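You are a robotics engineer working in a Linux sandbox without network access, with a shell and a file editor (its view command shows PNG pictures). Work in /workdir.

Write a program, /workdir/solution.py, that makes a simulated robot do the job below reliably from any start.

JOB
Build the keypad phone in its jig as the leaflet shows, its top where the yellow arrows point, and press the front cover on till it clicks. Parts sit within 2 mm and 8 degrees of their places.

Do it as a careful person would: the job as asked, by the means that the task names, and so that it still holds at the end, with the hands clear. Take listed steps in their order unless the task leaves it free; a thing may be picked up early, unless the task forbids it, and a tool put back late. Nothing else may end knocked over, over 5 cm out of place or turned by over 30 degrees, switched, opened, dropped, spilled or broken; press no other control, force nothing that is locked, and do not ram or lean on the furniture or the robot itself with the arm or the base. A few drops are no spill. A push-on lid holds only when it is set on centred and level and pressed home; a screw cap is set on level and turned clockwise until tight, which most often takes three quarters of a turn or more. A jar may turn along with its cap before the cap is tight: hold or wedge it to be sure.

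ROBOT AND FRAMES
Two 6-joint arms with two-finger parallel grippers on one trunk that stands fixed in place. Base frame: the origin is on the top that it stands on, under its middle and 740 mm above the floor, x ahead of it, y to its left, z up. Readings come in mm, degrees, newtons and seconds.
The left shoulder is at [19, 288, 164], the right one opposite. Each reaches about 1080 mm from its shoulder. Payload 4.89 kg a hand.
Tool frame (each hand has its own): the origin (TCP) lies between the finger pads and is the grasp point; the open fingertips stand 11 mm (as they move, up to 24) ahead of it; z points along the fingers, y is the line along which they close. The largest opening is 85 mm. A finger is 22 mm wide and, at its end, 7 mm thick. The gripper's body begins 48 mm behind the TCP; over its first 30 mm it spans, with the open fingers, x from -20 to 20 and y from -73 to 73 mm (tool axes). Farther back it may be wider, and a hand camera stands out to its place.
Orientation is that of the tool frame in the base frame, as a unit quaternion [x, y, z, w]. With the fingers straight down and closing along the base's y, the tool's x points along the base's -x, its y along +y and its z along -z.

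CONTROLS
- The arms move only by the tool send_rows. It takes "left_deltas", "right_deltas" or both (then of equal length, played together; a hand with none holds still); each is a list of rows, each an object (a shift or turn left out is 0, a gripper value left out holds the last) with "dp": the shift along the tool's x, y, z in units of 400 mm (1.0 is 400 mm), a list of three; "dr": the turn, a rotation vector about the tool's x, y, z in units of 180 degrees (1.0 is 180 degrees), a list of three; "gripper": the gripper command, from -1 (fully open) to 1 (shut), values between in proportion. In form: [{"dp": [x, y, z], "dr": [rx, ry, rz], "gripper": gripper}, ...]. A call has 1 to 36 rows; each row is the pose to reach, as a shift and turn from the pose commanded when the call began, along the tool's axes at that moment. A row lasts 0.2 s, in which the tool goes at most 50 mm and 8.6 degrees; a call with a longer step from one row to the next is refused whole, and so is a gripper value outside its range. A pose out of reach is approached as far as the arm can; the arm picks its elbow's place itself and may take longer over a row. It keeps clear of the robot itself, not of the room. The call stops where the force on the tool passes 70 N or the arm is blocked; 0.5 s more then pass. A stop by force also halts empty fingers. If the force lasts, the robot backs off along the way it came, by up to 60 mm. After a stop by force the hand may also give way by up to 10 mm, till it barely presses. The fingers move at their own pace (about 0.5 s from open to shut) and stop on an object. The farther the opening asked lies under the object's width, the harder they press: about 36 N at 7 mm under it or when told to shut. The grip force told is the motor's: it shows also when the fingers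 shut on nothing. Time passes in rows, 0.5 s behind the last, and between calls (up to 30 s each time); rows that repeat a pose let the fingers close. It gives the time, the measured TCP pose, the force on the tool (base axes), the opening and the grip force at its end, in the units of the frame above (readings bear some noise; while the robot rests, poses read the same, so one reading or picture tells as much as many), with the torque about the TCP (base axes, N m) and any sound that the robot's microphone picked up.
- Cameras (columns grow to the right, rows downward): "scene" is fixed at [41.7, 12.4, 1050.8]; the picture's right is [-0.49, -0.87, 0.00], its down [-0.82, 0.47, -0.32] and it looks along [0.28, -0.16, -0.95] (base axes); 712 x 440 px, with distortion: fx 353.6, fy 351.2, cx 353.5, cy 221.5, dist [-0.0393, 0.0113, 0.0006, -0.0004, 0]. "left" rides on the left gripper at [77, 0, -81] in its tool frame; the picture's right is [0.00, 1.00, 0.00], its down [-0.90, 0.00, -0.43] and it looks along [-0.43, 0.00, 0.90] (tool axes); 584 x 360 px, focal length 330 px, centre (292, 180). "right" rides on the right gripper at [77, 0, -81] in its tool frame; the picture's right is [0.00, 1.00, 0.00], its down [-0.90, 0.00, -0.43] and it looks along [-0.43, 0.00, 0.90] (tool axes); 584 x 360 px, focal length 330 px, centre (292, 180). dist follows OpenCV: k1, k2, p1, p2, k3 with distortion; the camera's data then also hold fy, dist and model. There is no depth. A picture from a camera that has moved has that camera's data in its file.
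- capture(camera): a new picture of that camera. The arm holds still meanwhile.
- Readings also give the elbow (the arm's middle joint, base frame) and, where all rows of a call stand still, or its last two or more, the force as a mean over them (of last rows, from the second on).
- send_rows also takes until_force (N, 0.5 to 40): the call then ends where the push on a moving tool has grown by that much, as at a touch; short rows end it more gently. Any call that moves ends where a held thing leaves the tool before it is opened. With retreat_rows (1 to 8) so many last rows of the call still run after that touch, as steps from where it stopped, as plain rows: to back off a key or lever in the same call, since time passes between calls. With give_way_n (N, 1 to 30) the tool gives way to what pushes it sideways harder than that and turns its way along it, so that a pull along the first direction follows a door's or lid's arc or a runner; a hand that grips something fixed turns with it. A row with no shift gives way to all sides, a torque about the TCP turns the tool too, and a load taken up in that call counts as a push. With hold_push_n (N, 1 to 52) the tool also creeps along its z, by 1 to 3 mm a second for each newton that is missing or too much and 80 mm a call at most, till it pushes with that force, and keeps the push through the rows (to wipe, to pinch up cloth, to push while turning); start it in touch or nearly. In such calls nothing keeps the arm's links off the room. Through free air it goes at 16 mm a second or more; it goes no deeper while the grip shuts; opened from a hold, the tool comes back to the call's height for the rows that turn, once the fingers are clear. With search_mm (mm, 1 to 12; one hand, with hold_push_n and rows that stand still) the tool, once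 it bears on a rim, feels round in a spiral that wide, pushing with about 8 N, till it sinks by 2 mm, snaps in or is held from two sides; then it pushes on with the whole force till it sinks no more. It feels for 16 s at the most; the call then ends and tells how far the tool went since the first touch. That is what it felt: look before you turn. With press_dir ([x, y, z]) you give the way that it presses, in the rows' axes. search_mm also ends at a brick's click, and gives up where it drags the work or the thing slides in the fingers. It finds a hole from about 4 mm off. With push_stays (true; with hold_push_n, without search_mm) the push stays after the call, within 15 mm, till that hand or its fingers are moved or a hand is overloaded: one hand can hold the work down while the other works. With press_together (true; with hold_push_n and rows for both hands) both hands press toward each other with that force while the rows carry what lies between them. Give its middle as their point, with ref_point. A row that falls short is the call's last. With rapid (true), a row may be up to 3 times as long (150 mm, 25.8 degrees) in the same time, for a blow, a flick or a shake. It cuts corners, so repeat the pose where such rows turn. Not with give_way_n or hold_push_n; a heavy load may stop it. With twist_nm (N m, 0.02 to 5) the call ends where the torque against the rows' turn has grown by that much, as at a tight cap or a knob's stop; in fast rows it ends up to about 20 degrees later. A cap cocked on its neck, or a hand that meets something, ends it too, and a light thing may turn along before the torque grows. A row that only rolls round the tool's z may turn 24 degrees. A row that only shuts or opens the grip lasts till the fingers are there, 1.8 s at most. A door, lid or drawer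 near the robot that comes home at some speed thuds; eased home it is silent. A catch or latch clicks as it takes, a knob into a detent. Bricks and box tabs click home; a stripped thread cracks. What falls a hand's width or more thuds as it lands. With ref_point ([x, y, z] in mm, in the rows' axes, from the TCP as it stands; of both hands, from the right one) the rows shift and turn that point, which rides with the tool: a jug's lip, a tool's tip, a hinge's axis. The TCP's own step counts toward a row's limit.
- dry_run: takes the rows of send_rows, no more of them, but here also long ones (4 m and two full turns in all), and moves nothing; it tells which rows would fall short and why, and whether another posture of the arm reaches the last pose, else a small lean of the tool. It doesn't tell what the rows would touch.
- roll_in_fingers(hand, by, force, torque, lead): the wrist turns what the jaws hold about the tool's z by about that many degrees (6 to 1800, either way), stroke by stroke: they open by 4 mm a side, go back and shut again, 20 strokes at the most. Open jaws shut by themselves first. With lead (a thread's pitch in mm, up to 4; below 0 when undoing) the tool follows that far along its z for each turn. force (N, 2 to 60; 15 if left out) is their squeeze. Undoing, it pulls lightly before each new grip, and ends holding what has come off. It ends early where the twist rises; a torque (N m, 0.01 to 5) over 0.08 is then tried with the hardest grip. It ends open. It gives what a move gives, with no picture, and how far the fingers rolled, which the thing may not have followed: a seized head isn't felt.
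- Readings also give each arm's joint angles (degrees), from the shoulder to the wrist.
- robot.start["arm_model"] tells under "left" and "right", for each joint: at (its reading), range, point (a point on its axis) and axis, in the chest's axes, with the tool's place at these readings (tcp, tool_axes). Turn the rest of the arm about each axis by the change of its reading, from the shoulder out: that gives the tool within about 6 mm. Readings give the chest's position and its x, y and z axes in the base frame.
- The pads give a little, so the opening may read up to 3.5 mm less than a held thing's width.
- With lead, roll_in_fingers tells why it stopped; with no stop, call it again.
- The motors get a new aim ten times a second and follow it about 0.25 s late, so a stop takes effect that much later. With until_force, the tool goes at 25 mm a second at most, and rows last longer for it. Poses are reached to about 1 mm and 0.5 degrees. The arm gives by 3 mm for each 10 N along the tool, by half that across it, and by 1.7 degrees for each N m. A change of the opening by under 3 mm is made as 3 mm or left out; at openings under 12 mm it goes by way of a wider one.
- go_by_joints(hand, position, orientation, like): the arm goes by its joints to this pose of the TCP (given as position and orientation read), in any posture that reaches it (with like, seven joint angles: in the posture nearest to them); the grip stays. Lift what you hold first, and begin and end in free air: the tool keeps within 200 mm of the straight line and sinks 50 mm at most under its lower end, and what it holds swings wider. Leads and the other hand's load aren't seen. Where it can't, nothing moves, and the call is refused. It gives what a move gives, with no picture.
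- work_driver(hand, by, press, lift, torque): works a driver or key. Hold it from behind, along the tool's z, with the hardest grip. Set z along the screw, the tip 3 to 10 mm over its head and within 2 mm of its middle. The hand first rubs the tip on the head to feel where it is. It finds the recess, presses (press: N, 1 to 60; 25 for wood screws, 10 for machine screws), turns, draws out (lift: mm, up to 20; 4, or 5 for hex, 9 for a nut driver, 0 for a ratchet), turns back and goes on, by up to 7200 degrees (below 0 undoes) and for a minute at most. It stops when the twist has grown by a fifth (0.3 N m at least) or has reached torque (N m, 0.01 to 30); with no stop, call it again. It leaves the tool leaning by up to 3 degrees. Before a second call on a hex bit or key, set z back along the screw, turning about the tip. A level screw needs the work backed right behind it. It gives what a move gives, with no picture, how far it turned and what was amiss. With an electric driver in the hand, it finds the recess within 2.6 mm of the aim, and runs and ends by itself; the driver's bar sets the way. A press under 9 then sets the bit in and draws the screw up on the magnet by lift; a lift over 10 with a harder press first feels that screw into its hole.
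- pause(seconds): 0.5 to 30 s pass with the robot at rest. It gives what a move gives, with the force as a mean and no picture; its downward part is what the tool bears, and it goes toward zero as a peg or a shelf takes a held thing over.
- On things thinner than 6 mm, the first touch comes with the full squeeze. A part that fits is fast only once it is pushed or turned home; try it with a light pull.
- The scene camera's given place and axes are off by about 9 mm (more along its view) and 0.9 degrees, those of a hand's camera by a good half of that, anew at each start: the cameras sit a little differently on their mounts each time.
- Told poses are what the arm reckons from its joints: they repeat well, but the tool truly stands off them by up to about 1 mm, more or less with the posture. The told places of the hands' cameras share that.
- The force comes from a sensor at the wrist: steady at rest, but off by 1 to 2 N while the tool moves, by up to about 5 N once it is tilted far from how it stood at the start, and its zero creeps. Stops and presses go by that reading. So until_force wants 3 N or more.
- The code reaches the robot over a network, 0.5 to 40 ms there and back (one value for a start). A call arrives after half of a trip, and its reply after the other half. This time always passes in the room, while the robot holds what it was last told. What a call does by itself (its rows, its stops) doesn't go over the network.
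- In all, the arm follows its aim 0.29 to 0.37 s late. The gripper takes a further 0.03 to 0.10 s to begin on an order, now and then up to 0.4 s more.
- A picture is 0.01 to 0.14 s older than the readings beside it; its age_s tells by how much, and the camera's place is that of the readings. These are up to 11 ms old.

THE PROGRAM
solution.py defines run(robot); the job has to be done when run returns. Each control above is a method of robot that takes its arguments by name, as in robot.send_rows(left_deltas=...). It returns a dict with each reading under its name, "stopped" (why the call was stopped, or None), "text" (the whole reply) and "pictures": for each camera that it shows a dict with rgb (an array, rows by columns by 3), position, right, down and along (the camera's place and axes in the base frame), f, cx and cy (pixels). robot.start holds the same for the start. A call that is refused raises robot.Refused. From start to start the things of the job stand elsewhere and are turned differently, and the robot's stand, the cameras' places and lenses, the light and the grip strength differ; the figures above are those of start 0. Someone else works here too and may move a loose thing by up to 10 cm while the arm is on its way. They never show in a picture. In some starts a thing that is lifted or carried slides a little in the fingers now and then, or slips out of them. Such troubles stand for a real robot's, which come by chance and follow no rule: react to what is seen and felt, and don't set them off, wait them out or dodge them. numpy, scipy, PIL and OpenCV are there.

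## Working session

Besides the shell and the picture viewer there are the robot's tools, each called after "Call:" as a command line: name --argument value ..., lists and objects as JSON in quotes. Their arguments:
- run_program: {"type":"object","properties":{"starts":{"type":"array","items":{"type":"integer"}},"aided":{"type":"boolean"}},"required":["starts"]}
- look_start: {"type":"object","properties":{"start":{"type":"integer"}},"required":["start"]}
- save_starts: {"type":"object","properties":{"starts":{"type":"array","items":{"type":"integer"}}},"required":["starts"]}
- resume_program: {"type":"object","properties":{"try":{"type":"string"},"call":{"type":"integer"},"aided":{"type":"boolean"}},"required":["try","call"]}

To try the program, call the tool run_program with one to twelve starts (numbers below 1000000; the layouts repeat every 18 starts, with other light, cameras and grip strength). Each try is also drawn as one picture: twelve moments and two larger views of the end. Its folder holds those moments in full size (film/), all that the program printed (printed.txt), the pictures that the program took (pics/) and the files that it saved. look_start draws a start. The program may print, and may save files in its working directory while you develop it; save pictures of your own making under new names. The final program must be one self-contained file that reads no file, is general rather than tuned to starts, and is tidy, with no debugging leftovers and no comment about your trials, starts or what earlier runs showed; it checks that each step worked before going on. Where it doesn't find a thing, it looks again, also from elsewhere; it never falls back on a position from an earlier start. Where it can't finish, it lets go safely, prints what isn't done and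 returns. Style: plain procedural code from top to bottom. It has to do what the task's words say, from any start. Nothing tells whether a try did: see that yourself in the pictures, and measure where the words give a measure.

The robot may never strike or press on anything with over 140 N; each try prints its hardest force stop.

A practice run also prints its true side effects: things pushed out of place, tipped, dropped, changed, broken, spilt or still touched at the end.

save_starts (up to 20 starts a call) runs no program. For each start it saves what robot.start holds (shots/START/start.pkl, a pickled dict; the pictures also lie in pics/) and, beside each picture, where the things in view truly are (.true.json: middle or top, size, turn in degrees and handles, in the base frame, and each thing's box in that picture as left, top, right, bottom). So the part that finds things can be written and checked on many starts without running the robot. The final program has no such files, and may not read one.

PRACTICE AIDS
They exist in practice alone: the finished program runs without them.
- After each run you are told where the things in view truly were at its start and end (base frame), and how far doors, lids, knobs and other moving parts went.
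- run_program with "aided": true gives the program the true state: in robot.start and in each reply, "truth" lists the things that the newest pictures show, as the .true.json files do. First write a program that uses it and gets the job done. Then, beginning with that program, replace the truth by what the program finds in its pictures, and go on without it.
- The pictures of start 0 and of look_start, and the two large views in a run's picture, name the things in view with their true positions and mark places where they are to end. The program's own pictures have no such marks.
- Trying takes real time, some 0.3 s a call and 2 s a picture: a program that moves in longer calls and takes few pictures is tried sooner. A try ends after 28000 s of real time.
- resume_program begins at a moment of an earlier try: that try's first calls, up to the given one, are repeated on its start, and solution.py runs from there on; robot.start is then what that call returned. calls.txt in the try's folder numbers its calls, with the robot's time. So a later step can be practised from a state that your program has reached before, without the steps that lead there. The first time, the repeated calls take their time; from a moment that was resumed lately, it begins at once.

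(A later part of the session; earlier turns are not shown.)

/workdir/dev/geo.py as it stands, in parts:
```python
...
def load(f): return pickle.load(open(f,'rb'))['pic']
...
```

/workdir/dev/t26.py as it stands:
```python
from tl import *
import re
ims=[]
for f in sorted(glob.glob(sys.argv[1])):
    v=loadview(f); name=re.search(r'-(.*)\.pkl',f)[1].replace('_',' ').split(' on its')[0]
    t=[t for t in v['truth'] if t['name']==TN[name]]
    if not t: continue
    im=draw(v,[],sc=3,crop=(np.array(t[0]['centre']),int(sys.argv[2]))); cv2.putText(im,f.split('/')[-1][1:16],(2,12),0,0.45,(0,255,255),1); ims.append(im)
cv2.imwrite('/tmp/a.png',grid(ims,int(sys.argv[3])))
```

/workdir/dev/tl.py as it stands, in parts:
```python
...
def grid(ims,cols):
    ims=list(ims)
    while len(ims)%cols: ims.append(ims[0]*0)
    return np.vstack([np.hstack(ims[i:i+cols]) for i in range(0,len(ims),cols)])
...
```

Call:
run_program --starts '[35,36,37,45]' --aided true

```text
start 35: the program ran to its end; ended at 1595 s after 1287 calls; force stops 0; side effects: none; picture: runs/035_start35/film.png
truly, at the start (base frame, mm): rear shell middle [238.0, 150.0, 19.0], turned -115.0 degrees; flat battery middle [282.0, 317.0, 16.0], turned -115.0 degrees; round loudspeaker middle [352.0, 312.0, 16.0], turned -115.0 degrees; torch lamp middle [343.0, 151.0, 16.0], turned -115.0 degrees; headphone socket middle [364.0, 196.0, 16.0], turned -115.0 degrees; main board middle [272.0, 223.0, 14.0], turned -115.0 degrees; earpiece middle [215.0, -293.0, 15.0], turned -103.0 degrees; number keypad middle [229.0, -233.0, 16.0], turned -103.0 degrees; front cover middle [293.0, -117.0, 10.0], turned 91.0 degrees; leaflet middle [579.0, 28.0, 133.0], turned -90.0 degrees
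truly, at the end (base frame, mm): rear shell middle [281.0, 94.0, 11.0], turned -96.0 degrees; flat battery middle [283.0, 322.0, 16.0], turned -115.0 degrees; square camera middle [334.0, 277.0, 16.0], turned -115.0 degrees; torch lamp middle [344.0, 157.0, 16.0], turned -115.0 degrees; headphone socket middle [365.0, 202.0, 16.0], turned -115.0 degrees; charging socket middle [386.0, 247.0, 16.0], turned -115.0 degrees; vibration motor middle [407.0, 293.0, 16.0], turned -115.0 degrees; main board middle [273.0, 228.0, 14.0], turned -115.0 degrees; display middle [156.0, -216.0, 15.0], turned -103.0 degrees; earpiece middle [215.0, -293.0, 15.0], turned -103.0 degrees; call key strip middle [142.0, -277.0, 16.0], turned -103.0 degrees; number keypad middle [229.0, -233.0, 16.0], turned -103.0 degrees; front cover middle [293.0, -117.0, 10.0], turned 91.0 degrees; parts board middle [300.0, 227.0, 7.0], turned -115.0 degrees; leaflet middle [579.0, 28.0, 133.0], turned -90.0 degrees; parts board middle [213.0, -211.0, 7.0], turned -103.0 degrees
Not finished: the rear shell could not be seated. Still to be fitted: ['rear shell', 'battery', 'loudspeaker', 'camera', 'torch', 'headphone socket', 'charging socket', 'motor', 'main board', 'display', 'earpiece', 'call key strip', 'keypad', 'front cover']

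start 36: the program ran to its end; ended at 3608 s after 2903 calls; force stops 0; side effects: none; picture: runs/035_start36/film.png
truly, at the start (base frame, mm): rear shell middle [263.0, 45.0, 19.0], turned -83.0 degrees; flat battery middle [213.0, 211.0, 16.0], turned -83.0 degrees; round loudspeaker middle [275.0, 243.0, 16.0], turned -83.0 degrees; square camera middle [280.0, 199.0, 16.0], turned -83.0 degrees; torch lamp middle [352.0, 102.0, 16.0], turned -83.0 degrees; headphone socket middle [346.0, 151.0, 16.0], turned -83.0 degrees; charging socket middle [340.0, 201.0, 16.0], turned -83.0 degrees; vibration motor middle [334.0, 250.0, 16.0], turned -83.0 degrees; main board middle [254.0, 125.0, 14.0], turned -83.0 degrees; display middle [245.0, -350.0, 15.0], turned -94.0 degrees; earpiece middle [316.0, -416.0, 15.0], turned -94.0 degrees; call key strip middle [241.0, -411.0, 16.0], turned -94.0 degrees; number keypad middle [320.0, -355.0, 16.0], turned -94.0 degrees; front cover middle [285.0, -272.0, 10.0], turned -94.0 degrees; leaflet middle [590.0, -148.0, 133.0], turned -89.0 degrees; parts board middle [301.0, -335.0, 7.0], turned -94.0 degrees
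truly, at the end (base frame, mm): rear shell middle [321.0, -100.0, 28.0], turned -90.0 degrees; flat battery middle [308.0, -100.0, 26.0], turned -90.0 degrees; round loudspeaker middle [350.0, -91.0, 26.0], turned -96.0 degrees; square camera middle [351.0, -114.0, 26.0], turned -90.0 degrees; torch lamp middle [375.0, -92.0, 26.0], turned -90.0 degrees; headphone socket middle [372.0, -109.0, 26.0], turned -90.0 degrees; charging socket middle [268.0, -91.0, 26.0], turned -90.0 degrees; vibration motor middle [269.0, -112.0, 26.0], turned 90.0 degrees; main board middle [259.0, 151.0, 12.0], turned -89.0 degrees; display middle [245.0, -350.0, 15.0], turned -94.0 degrees; earpiece middle [316.0, -416.0, 15.0], turned -94.0 degrees; call key strip middle [241.0, -411.0, 16.0], turned -94.0 degrees; number keypad middle [320.0, -355.0, 16.0], turned -94.0 degrees; front cover middle [285.0, -272.0, 10.0], turned -94.0 degrees; parts board middle [275.0, 216.0, 7.0], turned -89.0 degrees; leaflet middle [590.0, -148.0, 133.0], turned -89.0 degrees
Not finished: the main board could not be seated. Still to be fitted: ['main board', 'display', 'earpiece', 'call key strip', 'keypad', 'front cover']

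start 37: the program ran to its end; ended at 2678 s after 2228 calls; force stops 0; side effects: none; picture: runs/035_start37/film.png
truly, at the start (base frame, mm): rear shell middle [261.0, 66.0, 19.0], turned -60.0 degrees; flat battery middle [151.0, 199.0, 16.0], turned -60.0 degrees; round loudspeaker middle [195.0, 253.0, 16.0], turned -60.0 degrees; main board middle [222.0, 136.0, 14.0], turned -60.0 degrees; display middle [238.0, -260.0, 15.0], turned -99.0 degrees; call key strip middle [228.0, -321.0, 16.0], turned -99.0 degrees; number keypad middle [312.0, -272.0, 16.0], turned -99.0 degrees; front cover middle [286.0, -187.0, 10.0], turned -99.0 degrees; leaflet middle [548.0, 18.0, 133.0], turned -91.0 degrees; parts board middle [295.0, -251.0, 7.0], turned -99.0 degrees
truly, at the end (base frame, mm): rear shell middle [322.0, -50.0, 28.0], turned -90.0 degrees; main board middle [321.0, -49.0, 31.0], turned -90.0 degrees; display middle [344.0, -49.0, 32.0], turned -90.0 degrees; earpiece middle [308.0, -308.0, 7.0], turned 43.0 degrees; call key strip middle [228.0, -321.0, 16.0], turned -99.0 degrees; number keypad middle [313.0, -267.0, 16.0], turned -104.0 degrees; front cover middle [285.0, -196.0, 10.0], turned -100.0 degrees; parts board middle [295.0, -251.0, 7.0], turned -99.0 degrees; leaflet middle [559.0, 18.0, 133.0], turned -90.0 degrees; parts board middle [238.0, 158.0, 7.0], turned -61.0 degrees
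Not finished: the earpiece is out of reach. Still to be fitted: ['earpiece', 'call key strip', 'keypad', 'front cover']

start 45: the program ran to its end; ended at 2921 s after 2523 calls; force stops 0; side effects: none; picture: runs/035_start45/film.png
truly, at the start (base frame, mm): rear shell middle [95.0, 121.0, 19.0], turned -87.0 degrees; flat battery middle [56.0, 290.0, 16.0], turned -87.0 degrees; torch lamp middle [187.0, 171.0, 16.0], turned -87.0 degrees; headphone socket middle [185.0, 221.0, 16.0], turned -87.0 degrees; charging socket middle [182.0, 271.0, 16.0], turned -87.0 degrees; main board middle [91.0, 201.0, 14.0], turned -87.0 degrees; display middle [141.0, -218.0, 15.0], turned -87.0 degrees; earpiece middle [219.0, -275.0, 15.0], turned -87.0 degrees; call key strip middle [145.0, -279.0, 16.0], turned -87.0 degrees; number keypad middle [216.0, -213.0, 16.0], turned -87.0 degrees; front cover middle [171.0, -136.0, 10.0], turned -87.0 degrees; leaflet middle [479.0, 104.0, 133.0], turned -84.0 degrees
truly, at the end (base frame, mm): rear shell middle [222.0, 0.0, 28.0], turned -90.0 degrees; flat battery middle [207.0, 0.0, 26.0], turned -90.0 degrees; charging socket middle [167.0, 10.0, 26.0], turned -90.0 degrees; vibration motor middle [169.0, -12.0, 26.0], turned -90.0 degrees; main board middle [120.0, 147.0, 12.0], turned -83.0 degrees; display middle [141.0, -218.0, 15.0], turned -87.0 degrees; earpiece middle [219.0, -275.0, 15.0], turned -87.0 degrees; call key strip middle [145.0, -279.0, 16.0], turned -87.0 degrees; number keypad middle [216.0, -213.0, 16.0], turned -87.0 degrees; front cover middle [171.0, -136.0, 10.0], turned -87.0 degrees; parts board middle [110.0, 184.0, 7.0], turned -83.0 degrees; parts board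 middle [195.0, -196.0, 7.0], turned -87.0 degrees; leaflet middle [479.0, 104.0, 133.0], turned -84.0 degrees
Not finished: the main board could not be seated. Still to be fitted: ['main board', 'display', 'earpiece', 'call key strip', 'keypad', 'front cover']
```

```bash
cd /workdir; python3 dev/st.py 'runs/035*' | fold -w 250; grep -v "best_fit\|reach_for\|refine" runs/035_start35/log.txt | sed -n 11,60p | cut -c1-170
```

```text
035_start35 FAIL Not finished: the rear shell could not be seated. Still to be fitte | rear shell: G dropt3 G DROP NOPICK G NOPICK DRAG G NOPICK G NOPICK DRAG G NOPICK G NOPICK DRAG G NOPICK G NOPICK DRAG G DROP NOPICK G NOPICK DRAG G NOPICK G NOPICK
 DRAG G NOPICK G NOPICK DRAG G NOPICK G NOPICK DRAG G NOPICK G NOPICK DRAG G NOPICK G NOPICK DRAG G NOPICK G DROP NOPICK DRAG G NOPICK G NOPICK DRAG G NOPICK G NOPICK DRAG G NOPICK G NOPICK DRAG G NOPICK
035_start36 FAIL Not finished: the main board could not be seated. Still to be fitte | rear shell: G dropt6 G NOPICK G NOPICK DRAG G | battery: G dropt17 G aside G | loudspeaker: G dropt0 G NOPICK G aside G | camera: G dropt90 unseen unseen unseen un
seen around unseen survey G aside TIP unseen around TIP G | torch: G dropt165 unseen unseen unseen unseen around unseen unseen survey unseen unseen unseen unseen unseen survey unseen unseen unseen unseen unseen unseen around G NOPICK unseen unseen un
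seen around unseen unseen survey unseen unseen unseen unseen survey unseen unseen unseen unseen unseen around G NOPICK DRAG G NOPICK G NOPICK DRAG G aside TIP G | headphone socket: G dropt180 unseen around G aside TIP G | charging socket: G dropt0 un
seen around G aside G | motor: G dropt180 unseen unseen around G aside TIP G | main board: G dropt13 G NOPICK G NOPICK DRAG G NOPICK G NOPICK DRAG G NOPICK G NOPICK DRAG G NOPICK G NOPICK DRAG G NOPICK G NOPICK DRAG G DROP NOPICK G NOPICK DRAG G NOPI
CK G NOPICK DRAG G NOPICK G NOPICK DRAG G NOPICK G NOPICK DRAG G NOPICK G NOPICK DRAG G DROP NOPICK G NOPICK DRAG G NOPICK G NOPICK DRAG G NOPICK G NOPICK DRAG G NOPICK G NOPICK DRAG G NOPICK
035_start37 FAIL Not finished: the earpiece is out of reach. Still to be fitted: ['e | rear shell: G dropt27 unseen unseen around unseen unseen survey unseen survey around G aside G | battery: G dropt11 G aside G | loudspeaker: G dropt0 G NOPICK G as
ide G | camera: G dropt0 G | torch: G dropt180 unseen unseen unseen unseen around G aside TIP G | headphone socket: G dropt90 unseen around G aside TIP G | charging socket: G dropt0 G | motor: G dropt0 G | main board: G dropt4 G | display: G dropt5 G
 DROP NOPICK G NOPICK DRAG G NOPICK G aside G h1.10 h1.10 h-0.00 | earpiece: G dropt180 unseen unseen unseen unseen unseen unseen unseen around unseen unseen unseen survey unseen unseen unseen unseen unseen unseen survey unseen unseen unseen unseen u
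nseen around G NOPICK unseen unseen unseen unseen around unseen unseen unseen survey unseen unseen unseen survey unseen unseen unseen unseen unseen unseen unseen unseen unseen unseen unseen unseen around around G NOPICK DRAG unseen unseen unseen unse
en unseen unseen unseen around unseen unseen unseen survey unseen unseen unseen unseen unseen unseen survey unseen unseen unseen unseen unseen unseen unseen unseen unseen around unseen around G15) NOPICK unseen around
035_start45 FAIL Not finished: the main board could not be seated. Still to be fitte | rear shell: G dropt2 G | battery: G-15) dropt0 G | loudspeaker: G45) STOP dropt0 unseen around G aside G | camera: G dropt0 unseen around G NOPICK G NOPICK DRAG G 
NOPICK G NOPICK DRAG G NOPICK G NOPICK DRAG G NOPICK G aside G | torch: G dropt90 unseen unseen unseen around G aside TIP G | headphone socket: G dropt0 G aside G | charging socket: G dropt0 G | motor: G dropt180 unseen unseen around G NOPICK G aside
 TIP G | main board: G dropt12 G NOPICK G NOPICK DRAG G NOPICK G NOPICK DRAG G NOPICK G NOPICK DRAG G NOPICK G NOPICK DRAG G NOPICK G NOPICK DRAG G NOPICK G NOPICK DRAG G NOPICK G NOPICK DRAG G NOPICK G NOPICK DRAG G NOPICK G NOPICK DRAG G DROP NOPIC
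K G NOPICK DRAG G NOPICK G NOPICK DRAG G NOPICK G NOPICK DRAG G NOPICK G NOPICK DRAG G NOPICK G NOPICK DRAG G NOPICK
      DROPPED lean 2  TRUE [274.0, 86.0, 12.0] -14 t3 z[5.0, 20.0]
[144 v36] examine rear shell guess <274.42 85.77 13.00 | -13.8 t0.0> -> <274.20 85.80 6.57 | -13.8 t0.0>  TRUE [274.0, 86.0, 12.0] -14 t3 z[5.0, 20.0]
[149 v38] feel_top rear shell 0.88 F [-0.9, -0.4, 1.8] TRUE [274.0, 86.0, 12.0] -14 t2 z[5.0, 20.0] 
[155 v39] lower err [-0.    0.5   3.56] yaw 0.20 F [-0.9, -0.6, 2.0] 
[161 v39] lower err [-0.02  0.1  -0.24] yaw 0.20 F [-0.6, 0.4, 1.8] 
      ! call 164 {'stopped': 'stopped in row 1 (right hand): the held thing left the tool; the commanded '} ([293.1  80.2  30.4]) [[-0.7, 0.6, 0.2]]
[165 v38] pick None opening 54.3 f 0.1  TRUE [275.0, 89.0, 12.0] -11 t2 z[5.0, 20.0]
[171 v39] examine rear shell guess <274.20 85.80 6.57 | -13.8 t0.0> -> <275.60 89.04 6.25 | -11.3 t0.0>  TRUE [275.0, 89.0, 12.0] -11 t2 z[5.0, 20.0]
[176 v41] feel_top rear shell 1.10 F [-0.1, 0.1, 1.0] TRUE [275.0, 89.0, 12.0] -11 t2 z[5.0, 20.0] 
[184 v42] lower err [0.47 0.17 3.96] yaw 0.31 F [-0.6, 0.0, 1.5] 
[188 v42] lower err [0.16 0.09 0.26] yaw 0.19 F [0.0, 0.2, 0.4] 
[192 v41] pick None opening 54.9 f 0.0  TRUE [276.0, 91.0, 12.0] -9 t3 z[5.0, 19.0]
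[198 v42] feel_top rear shell 0.70 F [-0.2, 0.1, 1.0] TRUE [276.0, 91.0, 12.0] -9 t2 z[5.0, 20.0] 
[199 v42] drag heading 79 <279.50 108.80 33.40 | -11.1 t0.1> TRUE [276.0, 91.0, 12.0] -9 t3 z[5.0, 19.0] 
[205 v42] examine rear shell guess <275.60 89.04 6.25 | -11.3 t0.0> -> <276.43 90.86 6.35 | -8.7 t0.0>  TRUE [276.0, 91.0, 12.0] -9 t3 z[5.0, 19.0]
[210 v44] feel_top rear shell 1.30 F [-0.8, -0.7, 1.4] TRUE [276.0, 91.0, 12.0] -9 t3 z[5.0, 19.0] 
[216 v45] lower err [0.32 0.7  3.46] yaw -0.14 F [-0.5, -0.4, 1.5] 
[223 v45] lower err [-0.34  0.06  0.16] yaw 0.09 F [-1.0, 0.5, 0.1] 
[227 v44] pick None opening 54.3 f 0.0  TRUE [276.0, 90.0, 10.0] -6 t6 z[0.0, 21.0]
[233 v45] examine rear shell guess <276.43 90.86 6.35 | -8.7 t0.0> -> <276.30 90.64 4.77 | -6.6 t5.7>  TRUE [276.0, 90.0, 10.0] -6 t6 z[0.0, 21.0]
[238 v47] feel_top rear shell -0.28 F [0.0, 0.3, 1.6] TRUE [276.0, 90.0, 10.0] -6 t6 z[0.0, 21.0] 
[242 v48] lower err [-0.27  0.56  5.62] yaw -0.69 F [0.0, 0.8, 1.2] 
[246 v48] lower err [-0.73 -0.18  5.85] yaw -0.14 F [0.4, -0.1, 1.4] 
[249 v48] lower err [-0.71  0.29  6.18] yaw -0.13 F [-0.1, 0.1, 1.5] 
[259 v48] lower err [ 0.11 -0.22  4.69] yaw -0.11 F [-0.2, 0.6, 2.2] 
[263 v48] lower err [0.35 0.13 1.84] yaw -0.12 F [-0.2, 0.6, 1.1] 
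[267 v47] pick None opening 54.3 f 0.0  TRUE [276.0, 92.0, 11.0] -6 t7 z[0.0, 21.0]
[273 v48] feel_top rear shell -0.18 F [-0.6, 0.4, 1.4] TRUE [276.0, 92.0, 11.0] -6 t6 z[0.0, 21.0] 
[274 v48] drag heading 219 <260.60 75.80 31.30 | -6.7 t5.9> TRUE [276.0, 92.0, 11.0] -6 t7 z[0.0, 21.0] 
[280 v48] examine rear shell guess <276.30 90.64 4.77 | -6.6 t5.7> -> <276.47 92.39 5.17 | -6.1 t6.1>  TRUE [276.0, 92.0, 11.0] -6 t7 z[0.0, 21.0]
[285 v50] feel_top rear shell -0.47 F [-0.5, 0.0, 1.0] TRUE [276.0, 92.0, 10.0] -6 t6 z[0.0, 21.0] 
[291 v51] lower err [-0.06 -0.36  5.4 ] yaw -0.23 F [0.0, 0.9, 1.3] 
[296 v51] lower err [-0.14  0.15  5.75] yaw -0.23 F [0.1, -0.3, 0.5] 
[307 v51] lower err [0.42 0.04 5.06] yaw -0.15 F [-0.1, -0.1, 0.9] 
[314 v51] lower err [0.08 0.35 4.9 ] yaw -0.01 F [0.0, -0.2, 1.8] 
[318 v51] lower err [0.1  0.33 4.61] yaw 0.10 F [-0.7, 0.0, 0.9] 
[318 v50] pick None opening 59.6 f 0.0  TRUE [276.0, 92.0, 10.0] -6 t6 z[0.0, 21.0]
[324 v51] examine rear shell guess <276.47 92.39 5.17 | -6.1 t6.1> -> <276.49 92.30 4.83 | -6.0 t6.1>  TRUE [276.0, 92.0, 11.0] -6 t7 z[0.0, 21.0]
[329 v53] feel_top rear shell -0.23 F [-0.3, -0.2, 0.7] TRUE [276.0, 92.0, 10.0] -6 t6 z[0.0, 21.0] 
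[336 v54] lower err [-0.55  0.08  5.5 ] yaw -0.07 F [0.0, 0.3, 1.0] 
[340 v54] lower err [-0.33  0.36  5.65] yaw 0.13 F [-0.2, 0.3, 0.1] 
[344 v54] lower err [-0.47 -0.11  5.25] yaw 0.14 F [-0.1, 0.4, 0.0] 
[349 v54] lower err [-0.1   0.34  5.  ] yaw -0.09 F [-0.5, -0.3, 1.4] 
[355 v54] lower err [-0.1   0.21  5.  ] yaw -0.10 F [-0.7, -0.3, 0.6] 
[355 v53] pick None opening 59.1 f 0.0  TRUE [276.0, 92.0, 10.0] -6 t6 z[0.0, 21.0]
[361 v54] feel_top rear shell -0.03 F [-0.2, 0.3, 1.1] TRUE [276.0, 92.0, 10.0] -6 t6 z[0.0, 21.0] 
[362 v54] drag heading 356 <295.10 88.00 32.20 | -6.0 t6.2> TRUE [277.0, 92.0, 10.0] -6 t6 z[0.0, 21.0] 
[368 v54] examine rear shell guess <276.49 92.30 4.83 | -6.0 t6.1> -> <278.04 92.45 5.28 | -5.7 t6.1>  TRUE [277.0, 92.0, 11.0] -5 t7 z[0.0, 21.0]
[373 v56] feel_top rear shell -0.38 F [-0.5, 0.2, 1.5] TRUE [277.0, 92.0, 11.0] -5 t6 z[0.0, 21.0] 
[381 v57] lower err [-0.67  0.48  5.26] yaw -0.17 F [0.1, 0.4, 0.8] 
```

```bash
cd /workdir; for s in 36 45; do echo == $s; grep -v "best_fit\|reach_for\|refine" runs/035_start$s/log.txt | sed -n '/- main board/,$p' | sed -n 7,34p | cut -c1-170; done; cd dev; python3 t26.py '../runs/035_start[34][65]/v*examine-main_board.pkl' 110 4 >/dev/null; python3 - <<'E'
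from tl import *
ims=[]
for s in (36,45):
    fs=sorted(glob.glob(f'../runs/035_start{s}/v*examine-main_board.pkl'))
    for f in (fs[2],fs[-1]):
        ims.append(pickle.load(open(f,'rb'))['pic']['rgb'][:,:,::-1])
cv2.imwrite('/tmp/a.png',grid(ims,2))
E
```

```text
== 36
      DROPPED lean 6  TRUE [266.0, 82.0, 12.0] 5 t13 z[5.0, 19.0]
[1794 v344] examine main board guess <268.76 81.08 13.00 | 5.2 t0.0> -> <265.63 81.01 10.04 | 4.9 t13.0>  TRUE [266.0, 82.0, 12.0] 5 t13 z[5.0, 19.0]
[1799 v346] feel_top main board 0.41 F [-0.4, 1.9, 0.8] TRUE [266.0, 82.0, 12.0] 5 t13 z[5.0, 19.0] 
[1804 v347] lower err [-0.51  0.07  5.25] yaw -0.04 F [-0.1, 0.9, 0.0] 
[1808 v347] lower err [0.07 0.24 4.88] yaw -0.27 F [-0.9, 0.9, 0.0] 
[1811 v347] lower err [-0.18  0.3   5.83] yaw 0.28 F [-0.8, 1.7, 0.2] 
[1818 v347] lower err [ 0.24 -0.39  3.  ] yaw -0.31 F [-0.8, 0.2, 0.1] 
[1821 v347] lower err [-0.06  0.53  6.21] yaw -0.31 F [-0.9, 1.4, -0.5] 
[1821 v346] pick None opening 53.5 f 0.1  TRUE [266.0, 82.0, 12.0] 5 t13 z[5.0, 19.0]
[1827 v347] examine main board guess <265.63 81.01 10.04 | 4.9 t13.0> -> <264.47 86.58 9.55 | 6.0 t12.7>  TRUE [265.0, 87.0, 12.0] 6 t13 z[5.0, 18.0]
[1832 v349] feel_top main board 0.27 F [-1.3, 1.3, 0.6] TRUE [265.0, 88.0, 12.0] 6 t12 z[5.0, 18.0] 
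[1836 v350] lower err [-0.43 -0.23  5.82] yaw -0.33 F [-0.9, 1.5, -0.1] 
[1840 v350] lower err [-0.03  0.18  5.78] yaw -0.35 F [-0.3, 1.5, 0.3] 
[1843 v350] lower err [-0.34  0.26  6.05] yaw -0.23 F [-1.0, 1.5, 0.5] 
[1847 v350] lower err [-0.12  0.58  5.65] yaw -0.13 F [-1.4, 0.6, 1.5] 
[1850 v350] lower err [0.45 0.15 6.19] yaw -0.10 F [-0.9, 1.3, 0.4] 
[1850 v349] pick None opening 54.5 f 0.1  TRUE [265.0, 88.0, 12.0] 6 t13 z[5.0, 18.0]
[1856 v350] feel_top main board 0.27 F [-1.1, 1.3, 1.0] TRUE [265.0, 88.0, 12.0] 6 t13 z[5.0, 18.0] 
[1857 v350] drag heading 96 <261.90 112.40 33.80 | 6.0 t12.8> TRUE [265.0, 90.0, 11.0] 6 t12 z[5.0, 18.0] 
[1863 v350] examine main board guess <264.47 86.58 9.55 | 6.0 t12.7> -> <264.37 89.21 9.55 | 5.8 t12.3>  TRUE [265.0, 90.0, 12.0] 6 t12 z[5.0, 18.0]
[1868 v352] feel_top main board 0.14 F [-0.9, 1.3, 0.8] TRUE [265.0, 90.0, 12.0] 6 t12 z[5.0, 18.0] 
[1872 v353] lower err [-1.22  0.7   9.64] yaw -0.62 F [-0.4, 1.0, 0.7] 
[1875 v353] lower err [0.38 0.46 6.03] yaw -0.11 F [-1.1, 1.5, 1.1] 
[1878 v353] lower err [-0.22  0.13  6.15] yaw -0.19 F [-0.5, 1.1, 1.3] 
[1881 v353] lower err [-0.01  0.23  5.73] yaw -0.20 F [-1.2, 1.4, 0.4] 
[1885 v353] lower err [-0.23  0.67  5.95] yaw -0.31 F [-0.9, 0.6, 0.8] 
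[1885 v352] pick None opening 53.5 f 0.1  TRUE [265.0, 90.0, 12.0] 6 t12 z[5.0, 18.0]
[1891 v353] examine main board guess <264.37 89.21 9.55 | 5.8 t12.3> -> <264.39 89.63 9.21 | 5.8 t12.2>  TRUE [265.0, 90.0, 12.0] 6 t12 z[5.0, 18.0]
== 45
      ! call 1368 {'hardest press of base, trunk or arm so far': '49 N'} ([ 90.1 207.2  67.7]) [[-0.6, -0.2, 0.2]]
      ! call 1369 {'hardest press of base, trunk or arm so far': '49 N'} ([ 90.1 207.7  48.8]) [[-0.5, -0.2, 0.6]]
      ! call 1370 {'hardest press of base, trunk or arm so far': '49 N'} ([ 90.2 207.7  42.2]) [[-0.3, -0.3, 0.7]]
      ! call 1371 {'hardest press of base, trunk or arm so far': '49 N'} ([ 90.3 207.6  38.9]) [[-0.1, -0.3, 1.5]]
[1371 v207] feel_top main board 0.52 F [-0.1, -0.3, 1.5] TRUE [91.0, 207.0, 14.0] 3 t0 z[13.0, 16.0] 
      ! call 1372 {'hardest press of base, trunk or arm so far': '49 N'} ([ 90.3 207.6  44.7]) [[-0.6, -0.1, 0.0]]
      ! call 1373 {'hardest press of base, trunk or arm so far': '49 N'} ([ 88.4 207.2  46.9]) [[-0.4, -0.3, 0.1]]
      ! call 1375 {'hardest press of base, trunk or arm so far': '49 N'} ([ 90.1 207.7  37.6]) [[-0.7, 0.1, 0.7]]
      ! call 1376 {'hardest press of base, trunk or arm so far': '49 N'} ([ 90.2 207.6  37.7]) [[-0.4, 0.0, 0.5]]
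      ! call 1377 {'hardest press of base, trunk or arm so far': '49 N'} ([ 90.3 207.6  37.7]) [[-0.8, -0.1, 0.6]]
      ! call 1378 {'hardest press of base, trunk or arm so far': '49 N'} ([ 90.4 206.7  37.6]) [[-0.7, 0.2, 0.8]]
      ! call 1379 {'hardest press of base, trunk or arm so far': '49 N'} ([ 90.5 206.7  37.7]) [[-0.3, 0.0, 0.5]]
      ! call 1380 {'hardest press of base, trunk or arm so far': '49 N'} ([ 89.5 207.1  38.1]) [[-0.6, 0.0, 0.2]]
      ! call 1381 {'hardest press of base, trunk or arm so far': '49 N'} ([ 90.6 206.8  37.6]) [[-0.3, -0.4, 0.6]]
      ! call 1382 {'hardest press of base, trunk or arm so far': '49 N'} ([ 90.3 207.5  37. ]) [[-0.5, 0.0, 0.4]]
      ! call 1383 {'hardest press of base, trunk or arm so far': '49 N'} ([ 90.2 207.6  33.2]) [[-0.5, 0.1, 0.6]]
      ! call 1384 {'hardest press of base, trunk or arm so far': '49 N'} ([ 90.2 207.6  33.3]) [[-0.4, -0.2, 0.4]]
      ! call 1385 {'hardest press of base, trunk or arm so far': '49 N'} ([ 90.4 207.5  32.3]) [[-0.4, 0.2, 0.6]]
[1385 v208] lower err [ 0.16  0.35 -0.42] yaw -0.34 F [-0.4, 0.2, 0.6] 
      ! call 1386 {'hardest press of base, trunk or arm so far': '49 N'} ([ 90.4 207.4  32.2]) [[-0.3, 0.1, 0.5]]
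      ! call 1387 {'hardest press of base, trunk or arm so far': '49 N'} ([ 90.5 207.5  32.3]) [[-0.4, 0.2, 1.0]]
[1387 v207] pick <-0.39 0.00 -18.90 | 0.0 t0.3> opening 48.8 f 16.3  TRUE [91.0, 207.0, 14.0] 3 t0 z[13.0, 16.0]
      ! call 1389 {'hardest press of base, trunk or arm so far': '49 N'} ([ 90.5 207.4  62.4]) [[-0.3, 0.0, -0.1]]
      ! call 1391 {'hardest press of base, trunk or arm so far': '49 N'} ([111.2 173.8  62. ]) [[-0.9, 0.0, 0.4]]
      ! call 1392 {'hardest press of base, trunk or arm so far': '49 N'} ([111.2 173.8  61.9]) [[-0.9, 0.1, 0.3]]
      DROPPED lean 3  TRUE [111.0, 174.0, 12.0] 2 t12 z[5.0, 18.0]
      ! call 1394 {'hardest press of base, trunk or arm so far': '49 N'} ([111.6 175.4  63. ]) [[-0.8, -0.2, 0.5]]
      ! call 1396 {'hardest press of base, trunk or arm so far': '49 N'} ([109.6 209.5  67.8]) [[-0.3, -0.2, 0.9]]
```

View /tmp/a.png

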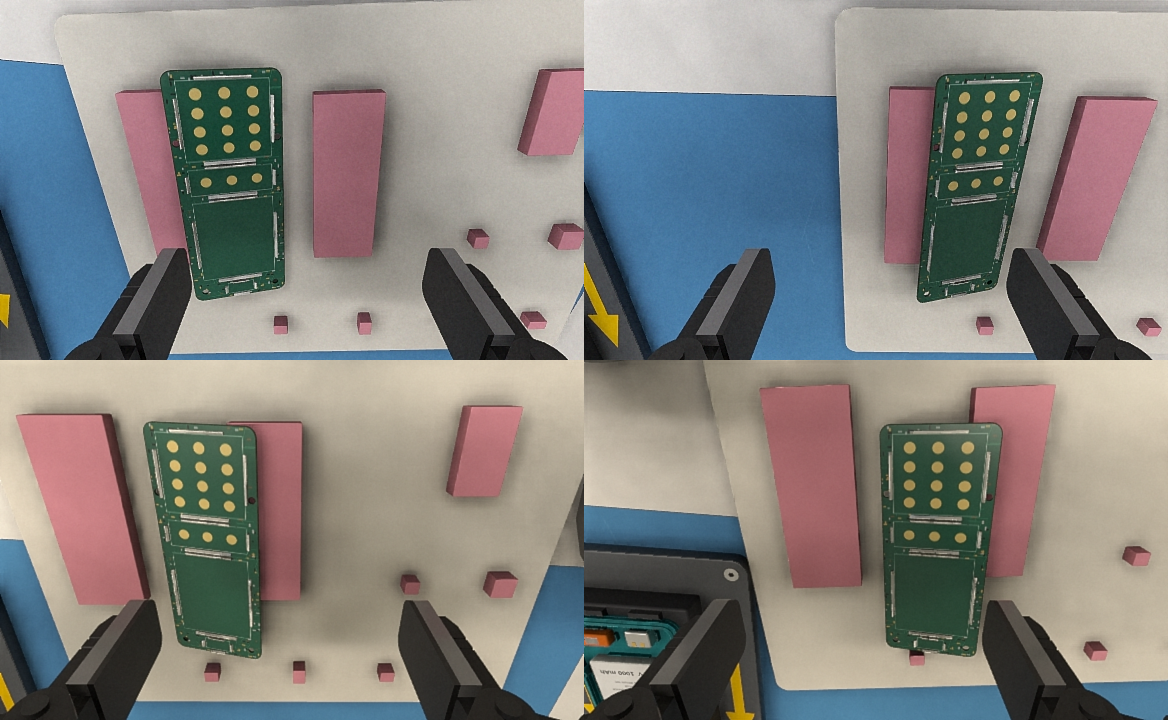

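```bash
cd /workdir; for f in 025_start27 025_start34 025_start28 021_start1; do echo == $f; grep -B3 -A1 "left the tool" runs/$f/log.txt | grep -v "refine\|best_fit" | cut -c1-210 | head -28; done 2>/dev/null | grep -v "^--" | grep -v "front cover" | head -60; grep -m1 -B4 -A2 "hardest press" runs/035_start45/log.txt | cut -c1-250
```

```text
== 025_start27
[434 v68] lower err [-0.35  0.26  0.34] yaw 0.07 F [0.5, 0.5, 0.3] 
[435 v67] pick <-0.35 -0.00 -26.03 | -90.0 t0.2> opening 10.1 f 20.0  TRUE [122.0, 273.0, 16.0] 4 t0 z[13.0, 18.0]
[439 v70] has_slid True (-1.50, 0.92) opening 10.1 at <251.37 -11.16 38.67 | -1.3 t0.2> TRUE [252.0, -12.0, 40.0] -1 t0 z[37.0, 42.0] 
      ! call 441 {'stopped': 'stopped in row 7 (right hand): the held thing left the tool; the commanded '} ([137.9  84.8  64.2]) [[0.7, 0.3, 0.6]]
[447 v70] examine camera guess <138.01 84.41 13.00 | 0.5 t0.0> -> None  TRUE [218.0, 69.0, 3.0] 157 t180 z[0.0, 5.0]
== 025_start34
[262 v58] lower err [ 0.11 -0.1  -0.56] yaw 0.08 F [0.9, 0.1, 1.5] 
[263 v57] pick <0.06 -0.00 -25.13 | -90.0 t0.1> opening 9.9 f 19.7  TRUE [303.0, 207.0, 16.0] -1 t0 z[13.0, 18.0]
[267 v60] has_slid True (-1.50, 0.96) opening 9.9 at <349.55 -110.95 37.87 | -1.0 t0.4> TRUE [350.0, -111.0, 39.0] -1 t0 z[36.0, 42.0] 
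      ! call 269 {'stopped': 'stopped in row 10 (right hand): the held thing left the tool; the commanded'} ([264.   58.4  62.3]) [[1.4, 0.0, 0.1]]
[289 v63] lower err [0.69 0.44 0.24] yaw -0.29 F [0.7, -0.4, 0.5] 
[290 v62] pick <-0.51 -0.00 -25.93 | -90.0 t0.2> opening 9.9 f 19.6  TRUE [273.0, 43.0, 16.0] -1 t0 z[13.0, 18.0]
      ! call 293 {'stopped': 'stopped in row 6 (right hand): the held thing left the tool; the commanded '} ([335.1 -81.4  62.6]) [[1.0, -0.5, 1.1]]
[641 v130] lower err [ 0.25  0.14 -0.19] yaw 0.16 F [-0.2, -0.1, -1.7] 
[642 v129] pick <-0.31 0.00 -22.90 | 0.0 t0.2> opening 38.0 f 17.8  TRUE [198.0, -315.0, 15.0] -8 t1 z[13.0, 17.0]
      ! call 645 {'stopped': 'stopped in row 3 (left hand): the held thing left the tool; the commanded p'} ([ 234.9 -260.7   67.1]) [[-0.8, -0.2, -1.2]]
[812 v157] lower err [-0.02 -0.25 -0.17] yaw 0.14 F [0.4, -0.2, -0.6] 
[813 v156] pick <-1.93 -0.00 -26.12 | -180.0 t0.1> opening 34.8 f 17.8  TRUE [189.0, -378.0, 16.0] -8 t0 z[13.0, 19.0]
      ! call 816 {'stopped': 'stopped in row 9 (left hand): the held thing left the tool; the commanded p'} ([ 271.8 -191.2   69.9]) [[-0.7, -0.4, -1.6]]
[823 v158] examine call key strip guess <273.72 -191.49 13.00 | -3.9 t0.0> -> None  TRUE [267.0, -246.0, 19.0] 25 t0 z[16.0, 22.0]
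      ! call 988 {'heard': 'snap'} ([ 321.7 -100.4   58.2]) [[-0.9, 0.6, 13.4]]
      ! call 989 {'stopped': 'stopped in row 9 (left hand): the held thing left the tool; the commanded p'} ([321.1 -99.3  59.7]) [[-0.5, 0.6, -0.8]]
== 025_start28
[175 v42] lower err [0.08 0.16 0.24] yaw -0.10 F [-0.1, 0.7, 1.0] 
[176 v41] pick <-0.01 -0.00 -23.08 | -90.0 t0.4> opening 50.0 f 24.5  TRUE [264.0, 290.0, 16.0] -5 t0 z[13.0, 18.0]
      ! call 179 {'stopped': 'stopped in row 14 (right hand): the held thing left the tool; the commanded'} ([306.6   1.2  59.4]) [[-0.5, 0.5, 0.2]]
      ! call 744 {'heard': 'snap'} ([322.2  -0.1  57.5]) [[-1.8, 1.5, 19.9]]
      ! call 746 {'stopped': 'stopped in row 2 (left hand): the held thing left the tool; the commanded p'} ([321.6   0.6  66.9]) [[-0.5, -0.5, -0.2]]
      ! call 749 {'stopped': 'stopped in row 3 (left hand): the held thing left the tool; the commanded p'} ([320.8   0.3  65.2]) [[-0.5, -0.4, -0.1]]
== 021_start1
[419 v88] lower err [ 0.02  0.1  -0.2 ] yaw -0.18 F [-0.9, 0.2, 0.7] 
[420 v87] pick <0.03 0.00 -23.70 | 0.0 t0.1> opening 38.0 f 18.5  TRUE [238.0, -260.0, 15.0] -9 t0 z[13.0, 17.0]
      ! call 422 {'stopped': 'stopped in row 6 (left hand): the held thing left the tool; the commanded p'} ([ 295.3 -149.5   69.8]) [[0.0, 1.1, 0.0]]
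[428 v88] examine display guess <278.00 -178.00 15.80 | -4.0 t0.0> -> <277.94 -177.84 16.64 | -3.8 t0.0>  TRUE [278.0, -178.0, 17.0] -4 t0 z[16.0, 19.0]
      refine: hand-frame shift [-0.18 -0.26] yaw 1.8 q 0.95
[422 v58] lower err [-0.13  0.16 -0.13] yaw 0.01 F [-0.4, -0.6, -0.8] 
[424 v57] pick <11.50 0.00 -24.39 | 67.9 t45.2> opening 17.6 f 19.1  TRUE [119.0, 318.0, 16.0] 3 t0 z[13.0, 19.0]
      ! call 426 {'right hand out of reach, approached as far as the arm can': "row 1 (row 1: the arm would meet the robot's body; short by 6.0 mm and 0.0 "} ([123.8 310.4  40.4]) [[-0.5, -0.7, -1.5]]
      ! call 428 {'stopped': 'stopped in row 5 (right hand): the arm was blocked (forearm on something ou', 'hardest press of base, trunk or arm so far': '49 N'} ([112.4 232.4  67.2]) [[-0.7, -0.9, -2.0]]
      ! call 429 {'hardest press of base, trunk or arm so far': '49 N'} ([112.3 232.3  67.3]) [[-0.8, -0.4, -2.2]]
      DROPPED lean 43  TRUE [103.0, 247.0, 8.0] 5 t0 z[5.0, 10.0]
```

```bash
cd /workdir; sed -n '/- loudspeaker/,/DROPPED/p' runs/035_start45/log.txt | cut -c1-260; sed -n '420,432p' runs/035_start45/calls.txt | cut -c1-400; ls runs/035_start45 | grep -v pkl; ls runs/035_start45/film
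```

```text
[267] ----------- loudspeaker
[270 v54] look_at_support <-0.02 -0.09 22.00 | -0.1 t0.0> 
[295 v57] best_fit (0.95, <119.27 318.22 13.75 | 2.4 t0.0>) 
[295 v55] examine loudspeaker guess <119.42 319.13 13.00 | 2.9 t0.0> -> <119.27 318.22 13.75 | 2.4 t0.0>  TRUE [120.0, 318.0, 16.0] 3 t0 z[13.0, 18.0]
[412 v57] reach_for (300, 45) 
[417 v57] feel_top loudspeaker -0.29 F [-0.3, 0.1, 0.1] TRUE [120.0, 318.0, 16.0] 3 t0 z[13.0, 18.0] 
      ! call 419 {'right hand out of reach, approached as far as the arm can': "row 1 (row 1: the arm would meet the robot's body; short by 3.0 mm and 1.0 "} ([123.4 310.5  50.1]) [[-0.2, -0.5, -0.9]]
      refine: hand-frame shift [-0.18 -0.26] yaw 1.8 q 0.95
[422 v58] lower err [-0.13  0.16 -0.13] yaw 0.01 F [-0.4, -0.6, -0.8] 
[424 v57] pick <11.50 0.00 -24.39 | 67.9 t45.2> opening 17.6 f 19.1  TRUE [119.0, 318.0, 16.0] 3 t0 z[13.0, 19.0]
      ! call 426 {'right hand out of reach, approached as far as the arm can': "row 1 (row 1: the arm would meet the robot's body; short by 6.0 mm and 0.0 "} ([123.8 310.4  40.4]) [[-0.5, -0.7, -1.5]]
      ! call 428 {'stopped': 'stopped in row 5 (right hand): the arm was blocked (forearm on something ou', 'hardest press of base, trunk or arm so far': '49 N'} ([112.4 232.4  67.2]) [[-0.7, -0.9, -2.0]]
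      ! call 429 {'hardest press of base, trunk or arm so far': '49 N'} ([112.3 232.3  67.3]) [[-0.8, -0.4, -2.2]]
      DROPPED lean 43  TRUE [103.0, 247.0, 8.0] 5 t0 z[5.0, 10.0]
420 309.0 s capture
421 310.5 s send_rows
422 312.0 s send_rows
423 313.5 s send_rows
424 315.0 s send_rows
425 315.0 s capture
426 315.9 s send_rows
427 315.9 s dry_run
428 318.2 s send_rows
429 319.8 s send_rows
430 319.8 s capture
431 321.1 s send_rows
432 321.1 s dry_run
calls.txt
film
film.png
log.txt
pics
printed.txt
solution.py
00_0s.png
01_75s.png
02_131s.png
03_257s.png
04_498s.png
05_756s.png
06_937s.png
07_1281s.png
08_1747s.png
09_2263s.png
10_2510s.png
11_2921s.png
```

```bash
cd /workdir; sed -n '/- loudspeaker/,/- camera/p' runs/025_start27/log.txt | cut -c1-260; cat runs/024_start9/log.txt | cut -c1-220 | tail -45
```

```text
[235] ----------- loudspeaker
[238 v50] look_at_support <0.36 0.73 22.00 | -0.0 t0.0> 
[261 v53] best_fit (0.94, <119.48 318.45 13.76 | 1.3 t0.0>) 
[261 v51] examine loudspeaker guess <119.54 319.43 13.00 | 2.7 t0.0> -> <119.48 318.45 13.76 | 2.3 t0.0>  TRUE [120.0, 318.0, 16.0] 3 t0 z[13.0, 18.0]
      ! call 295 {'right hand out of reach, approached as far as the arm can': "row 5 (row 5: the arm would meet the robot's body; short by 6.0 mm and 0.0 "} ([121.9 309.9  67.7]) [[-0.4, 0.3, 0.6]]
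[295 v53] reach_for (270, 30) 
      ! call 296 {'right hand out of reach, approached as far as the arm can': "row 1 (row 1: the arm would meet the robot's body; short by 11.0 mm and 0.0"} ([121.6 311.1  65.7]) [[-0.5, 0.7, 0.9]]
      ! call 297 {'right hand out of reach, approached as far as the arm can': "row 2 (row 2: the arm would meet the robot's body; short by 5.0 mm and 0.0 "} ([121.7 311.   65.6]) [[-0.1, 0.1, 0.8]]
      ! call 298 {'right hand out of reach, approached as far as the arm can': "row 15 (row 15: the arm would meet the robot's body; short by 4.0 mm and 0."} ([121.7 311.4  57.3]) [[-1.0, 0.0, 0.5]]
[298 v53] feel_top loudspeaker None F [-1.0, 0.0, 0.5] TRUE [120.0, 318.0, 16.0] 3 t0 z[13.0, 18.0] 
[298 v53] pick None opening 0.0 f 20.0 
      ! call 303 {'stopped': "stopped in row 23 (right hand): the arm was blocked (arm near the robot's b"} ([139.1 236.8  67.5]) [[0.3, 0.6, 0.7]]
[322 v55] best_fit (0.94, <119.54 318.40 13.95 | 5.7 t0.0>) 
[322 v53] examine loudspeaker guess <119.48 318.45 13.76 | 2.3 t0.0> -> <119.54 318.40 13.95 | 2.7 t0.0>  TRUE [120.0, 318.0, 16.0] 3 t0 z[13.0, 18.0]
      ! call 352 {'right hand out of reach, approached as far as the arm can': "row 5 (row 5: the arm would meet the robot's body; short by 6.0 mm and 0.0 "} ([121.6 310.   67.4]) [[-0.3, -0.4, 0.4]]
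[352 v55] reach_for (270, 30) 
      ! call 353 {'right hand out of reach, approached as far as the arm can': "row 1 (row 1: the arm would meet the robot's body; short by 12.0 mm and 0.0"} ([121.2 311.1  66.2]) [[-0.1, -0.6, 0.4]]
      ! call 354 {'right hand out of reach, approached as far as the arm can': "row 2 (row 2: the arm would meet the robot's body; short by 5.0 mm and 0.0 "} ([121.3 311.   65.1]) [[0.2, -0.5, 0.5]]
[355 v55] feel_top loudspeaker -0.25 F [-0.3, 0.3, 1.2] TRUE [120.0, 318.0, 16.0] 3 t1 z[13.0, 19.0] 
      ! call 357 {'right hand out of reach, approached as far as the arm can': "row 1 (row 1: the arm would meet the robot's body; short by 8.0 mm and 1.0 "} ([121.6 310.7  51.1]) [[-0.6, -0.4, 0.6]]
      refine: hand-frame shift [0.19 0.03] yaw 1.4 q 0.93
      ! call 359 {'right hand out of reach, approached as far as the arm can': "row 1 (row 1: the arm would meet the robot's body; short by 6.0 mm and 1.0 "} ([121.6 310.7  51.1]) [[-0.8, -0.6, 0.3]]
      ! call 360 {'right hand out of reach, approached as far as the arm can': "row 1 (row 1: the arm would meet the robot's body; short by 6.0 mm and 1.0 "} ([121.6 310.7  51.1]) [[-0.8, -0.4, 0.7]]
      ! call 361 {'right hand out of reach, approached as far as the arm can': "row 1 (row 1: the arm would meet the robot's body; short by 6.0 mm and 1.0 "} ([121.6 310.7  51.1]) [[-0.6, -0.5, 0.6]]
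      ! call 362 {'right hand out of reach, approached as far as the arm can': "row 1 (row 1: the arm would meet the robot's body; short by 6.0 mm and 1.0 "} ([121.6 310.7  51.1]) [[-0.8, -0.5, 0.8]]
      ! call 363 {'right hand out of reach, approached as far as the arm can': "row 1 (row 1: the arm would meet the robot's body; short by 6.0 mm and 1.0 "} ([121.6 310.7  51.1]) [[-0.5, -0.6, 0.5]]
[364 v56] lower err [ 1.67 -4.56 -0.05] yaw -0.25 F [-0.8, 0.0, 0.6] 
[365 v55] pick <7.29 0.00 -27.10 | 90.0 t30.1> opening 17.5 f 17.8  TRUE [121.0, 318.0, 17.0] 2 t8 z[13.0, 21.0]
      ! call 367 {'right hand out of reach, approached as far as the arm can': "row 1 (row 1: the arm would meet the robot's body; short by 5.0 mm and 0.0 "} ([121.7 310.7  43.6]) [[-0.4, 0.1, -0.1]]
[371 v57] set_down <92.60 115.40 52.30 | -88.6 t30.2> 
[377 v59] best_fit (0.96, <91.15 122.89 13.91 | 2.5 t0.0>) 
[377 v57] examine loudspeaker guess <92.04 122.71 13.00 | 1.8 t0.0> -> <91.15 122.89 13.91 | 1.5 t0.0>  TRUE [91.0, 123.0, 16.0] 2 t0 z[13.0, 18.0]
[379 v59] reach_for (0, 0) 
[382 v59] feel_top loudspeaker -0.25 F [0.6, 1.0, 0.9] TRUE [91.0, 123.0, 16.0] 2 t0 z[13.0, 18.0] 
      refine: hand-frame shift [ 0.31 -0.06] yaw 0.4 q 0.94
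[390 v60] lower err [ 0.24  0.17 -0.18] yaw 0.21 F [0.4, 0.2, 0.5] 
[391 v59] pick <-0.10 0.00 -25.43 | 0.0 t0.1> opening 17.5 f 18.2  TRUE [91.0, 123.0, 16.0] 2 t0 z[13.0, 19.0]
[395 v62] has_slid False (0.00, 0.99) opening 17.5 at <248.97 11.83 39.37 | -1.0 t0.3> TRUE [249.0, 12.0, 42.0] -1 t0 z[39.0, 44.0] 
[399 v62] lower err [0.11 0.67 1.07] yaw -0.27 F [-1.8, -2.8, 11.1] 
[404 v62] feel_top loudspeaker -0.23 F [0.6, 0.6, 0.9] TRUE [250.0, 10.0, 26.0] -1 t0 z[23.0, 29.0] 
[405 v62] press_home loudspeaker True 
[411 v64] best_fit (0.80, <250.21 10.19 24.10 | -0.2 t0.0>) 
[411 v62] examine loudspeaker guess <250.44 11.03 24.20 | -0.1 t0.0> -> <250.21 10.19 24.10 | -0.2 t0.0>  TRUE [250.0, 10.0, 26.0] -1 t0 z[24.0, 29.0]
[411 v64] note_placed loudspeaker err [-0.23 -0.84 -0.09  0.    0.   -0.09] 
[411 v50] fit_part =========== loudspeaker done  TRUE [250.0, 10.0, 26.0] -1 t0 z[24.0, 29.0]
[411] ----------- camera
      ! call 270 {'head pan, tilt': '[9.3, 71.7]'} ([150.9 221.5  90. ]) [[0.7, 0.3, -0.1]]
right hand would fall short: row 1, 2 (row 1: the arm would meet the robot's body; short by 35.0 mm and 0.0 degrees; no clear posture reaches the last pose from here)
right hand would fall short: row 1, 2 (row 1: the arm would meet the robot's body; short by 31.0 mm and 10.0 degrees; no clear posture reaches the last pose from here)
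loudspeaker 0 ['X', 'X', 'X', 'X', 'X', 'X', 'X']
loudspeaker 30 ['X', 'X', 'X', 'X', 'X', 'X', 'X']
loudspeaker 60 ['X', 'X', 'X', 'X', 'X', 'X', 'X']
right hand would fall short: row 2, 3 (row 2: the arm would meet the other arm; short by 11.0 mm and 9.0 degrees; no clear posture reaches the last pose from here; it does with the tool turned by [21.0, 21.0, 0.0] degree
right hand would fall short: row 2, 3, 4 (row 2: the arm would meet the other arm; short by 6.0 mm and 6.0 degrees; no clear posture reaches the last pose from here)
loudspeaker 90 ['X', 'X', 'X', 'X', 'X', 'ok', 'ok']
loudspeaker 120 ['X', 'X', 'X', 'X', 'ok', 'ok', 'ok']
loudspeaker 150 ['X', 'X', 'X', 'X', 'X', 'X', 'X']
loudspeaker 180 ['X', 'X', 'X', 'X', 'X', 'X', 'X']
loudspeaker 210 ['X', 'X', 'X', 'X', 'X', 'X', 'X']
loudspeaker 240 ['X', 'X', 'X', 'X', 'X', 'X', 'X']
loudspeaker 270 ['X', 'X', 'X', 'ok', 'X', 'X', 'X']
loudspeaker 300 ['X', 'X', 'ok', 'ok', 'X', 'X', 'X']
loudspeaker 330 ['X', 'X', 'X', 'X', 'X', 'X', 'X']
motor 0 ['ok', 'ok', 'ok', 'ok', 'ok', 'X', 'X']
motor 30 ['X', 'ok', 'ok', 'ok', 'X', 'X', 'X']
motor 60 ['X', 'X', 'X', 'X', 'X', 'X', 'X']
motor 90 ['X', 'X', 'X', 'X', 'ok', 'ok', 'ok']
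motor 120 ['ok', 'X', 'X', 'X', 'ok', 'ok', 'ok']
motor 150 ['ok', 'X', 'X', 'X', 'ok', 'ok', 'ok']
motor 180 ['ok', 'ok', 'X', 'X', 'ok', 'ok', 'ok']
motor 210 ['X', 'X', 'X', 'X', 'ok', 'ok', 'ok']
motor 240 ['X', 'X', 'X', 'X', 'X', 'X', 'X']
motor 270 ['X', 'ok', 'ok', 'ok', 'X', 'X', 'X']
motor 300 ['X', 'ok', 'ok', 'ok', 'X', 'X', 'X']
motor 330 ['X', 'ok', 'ok', 'ok', 'X', 'X', 'X']
camera 0 ['X', 'X', 'ok', 'ok', 'X', 'X', 'X']
camera 30 ['X', 'X', 'X', 'X', 'X', 'ok', 'ok']
camera 60 ['ok', 'ok', 'X', 'X', 'ok', 'ok', 'X']
camera 90 ['ok', 'ok', 'X', 'X', 'ok', 'ok', 'ok']
camera 120 ['ok', 'X', 'X', 'X', 'ok', 'ok', 'ok']
camera 150 ['ok', 'ok', 'X', 'X', 'ok', 'ok', 'ok']
camera 180 ['X', 'X', 'X', 'X', 'X', 'ok', 'ok']
camera 210 ['X', 'X', 'ok', 'X', 'X', 'X', 'X']
camera 240 ['ok', 'ok', 'ok', 'X', 'ok', 'X', 'X']
camera 270 ['X', 'ok', 'ok', 'ok', 'X', 'X', 'X']
camera 300 ['X', 'ok', 'ok', 'ok', 'X', 'X', 'X']
camera 330 ['ok', 'ok', 'ok', 'ok', 'ok', 'X', 'X']
TROUBLE probe
      ! call 523 {'head pan, tilt': '[9.3, 71.7]'} ([151.3 221.7 150.3]) [[0.3, 0.7, -0.3]]
```

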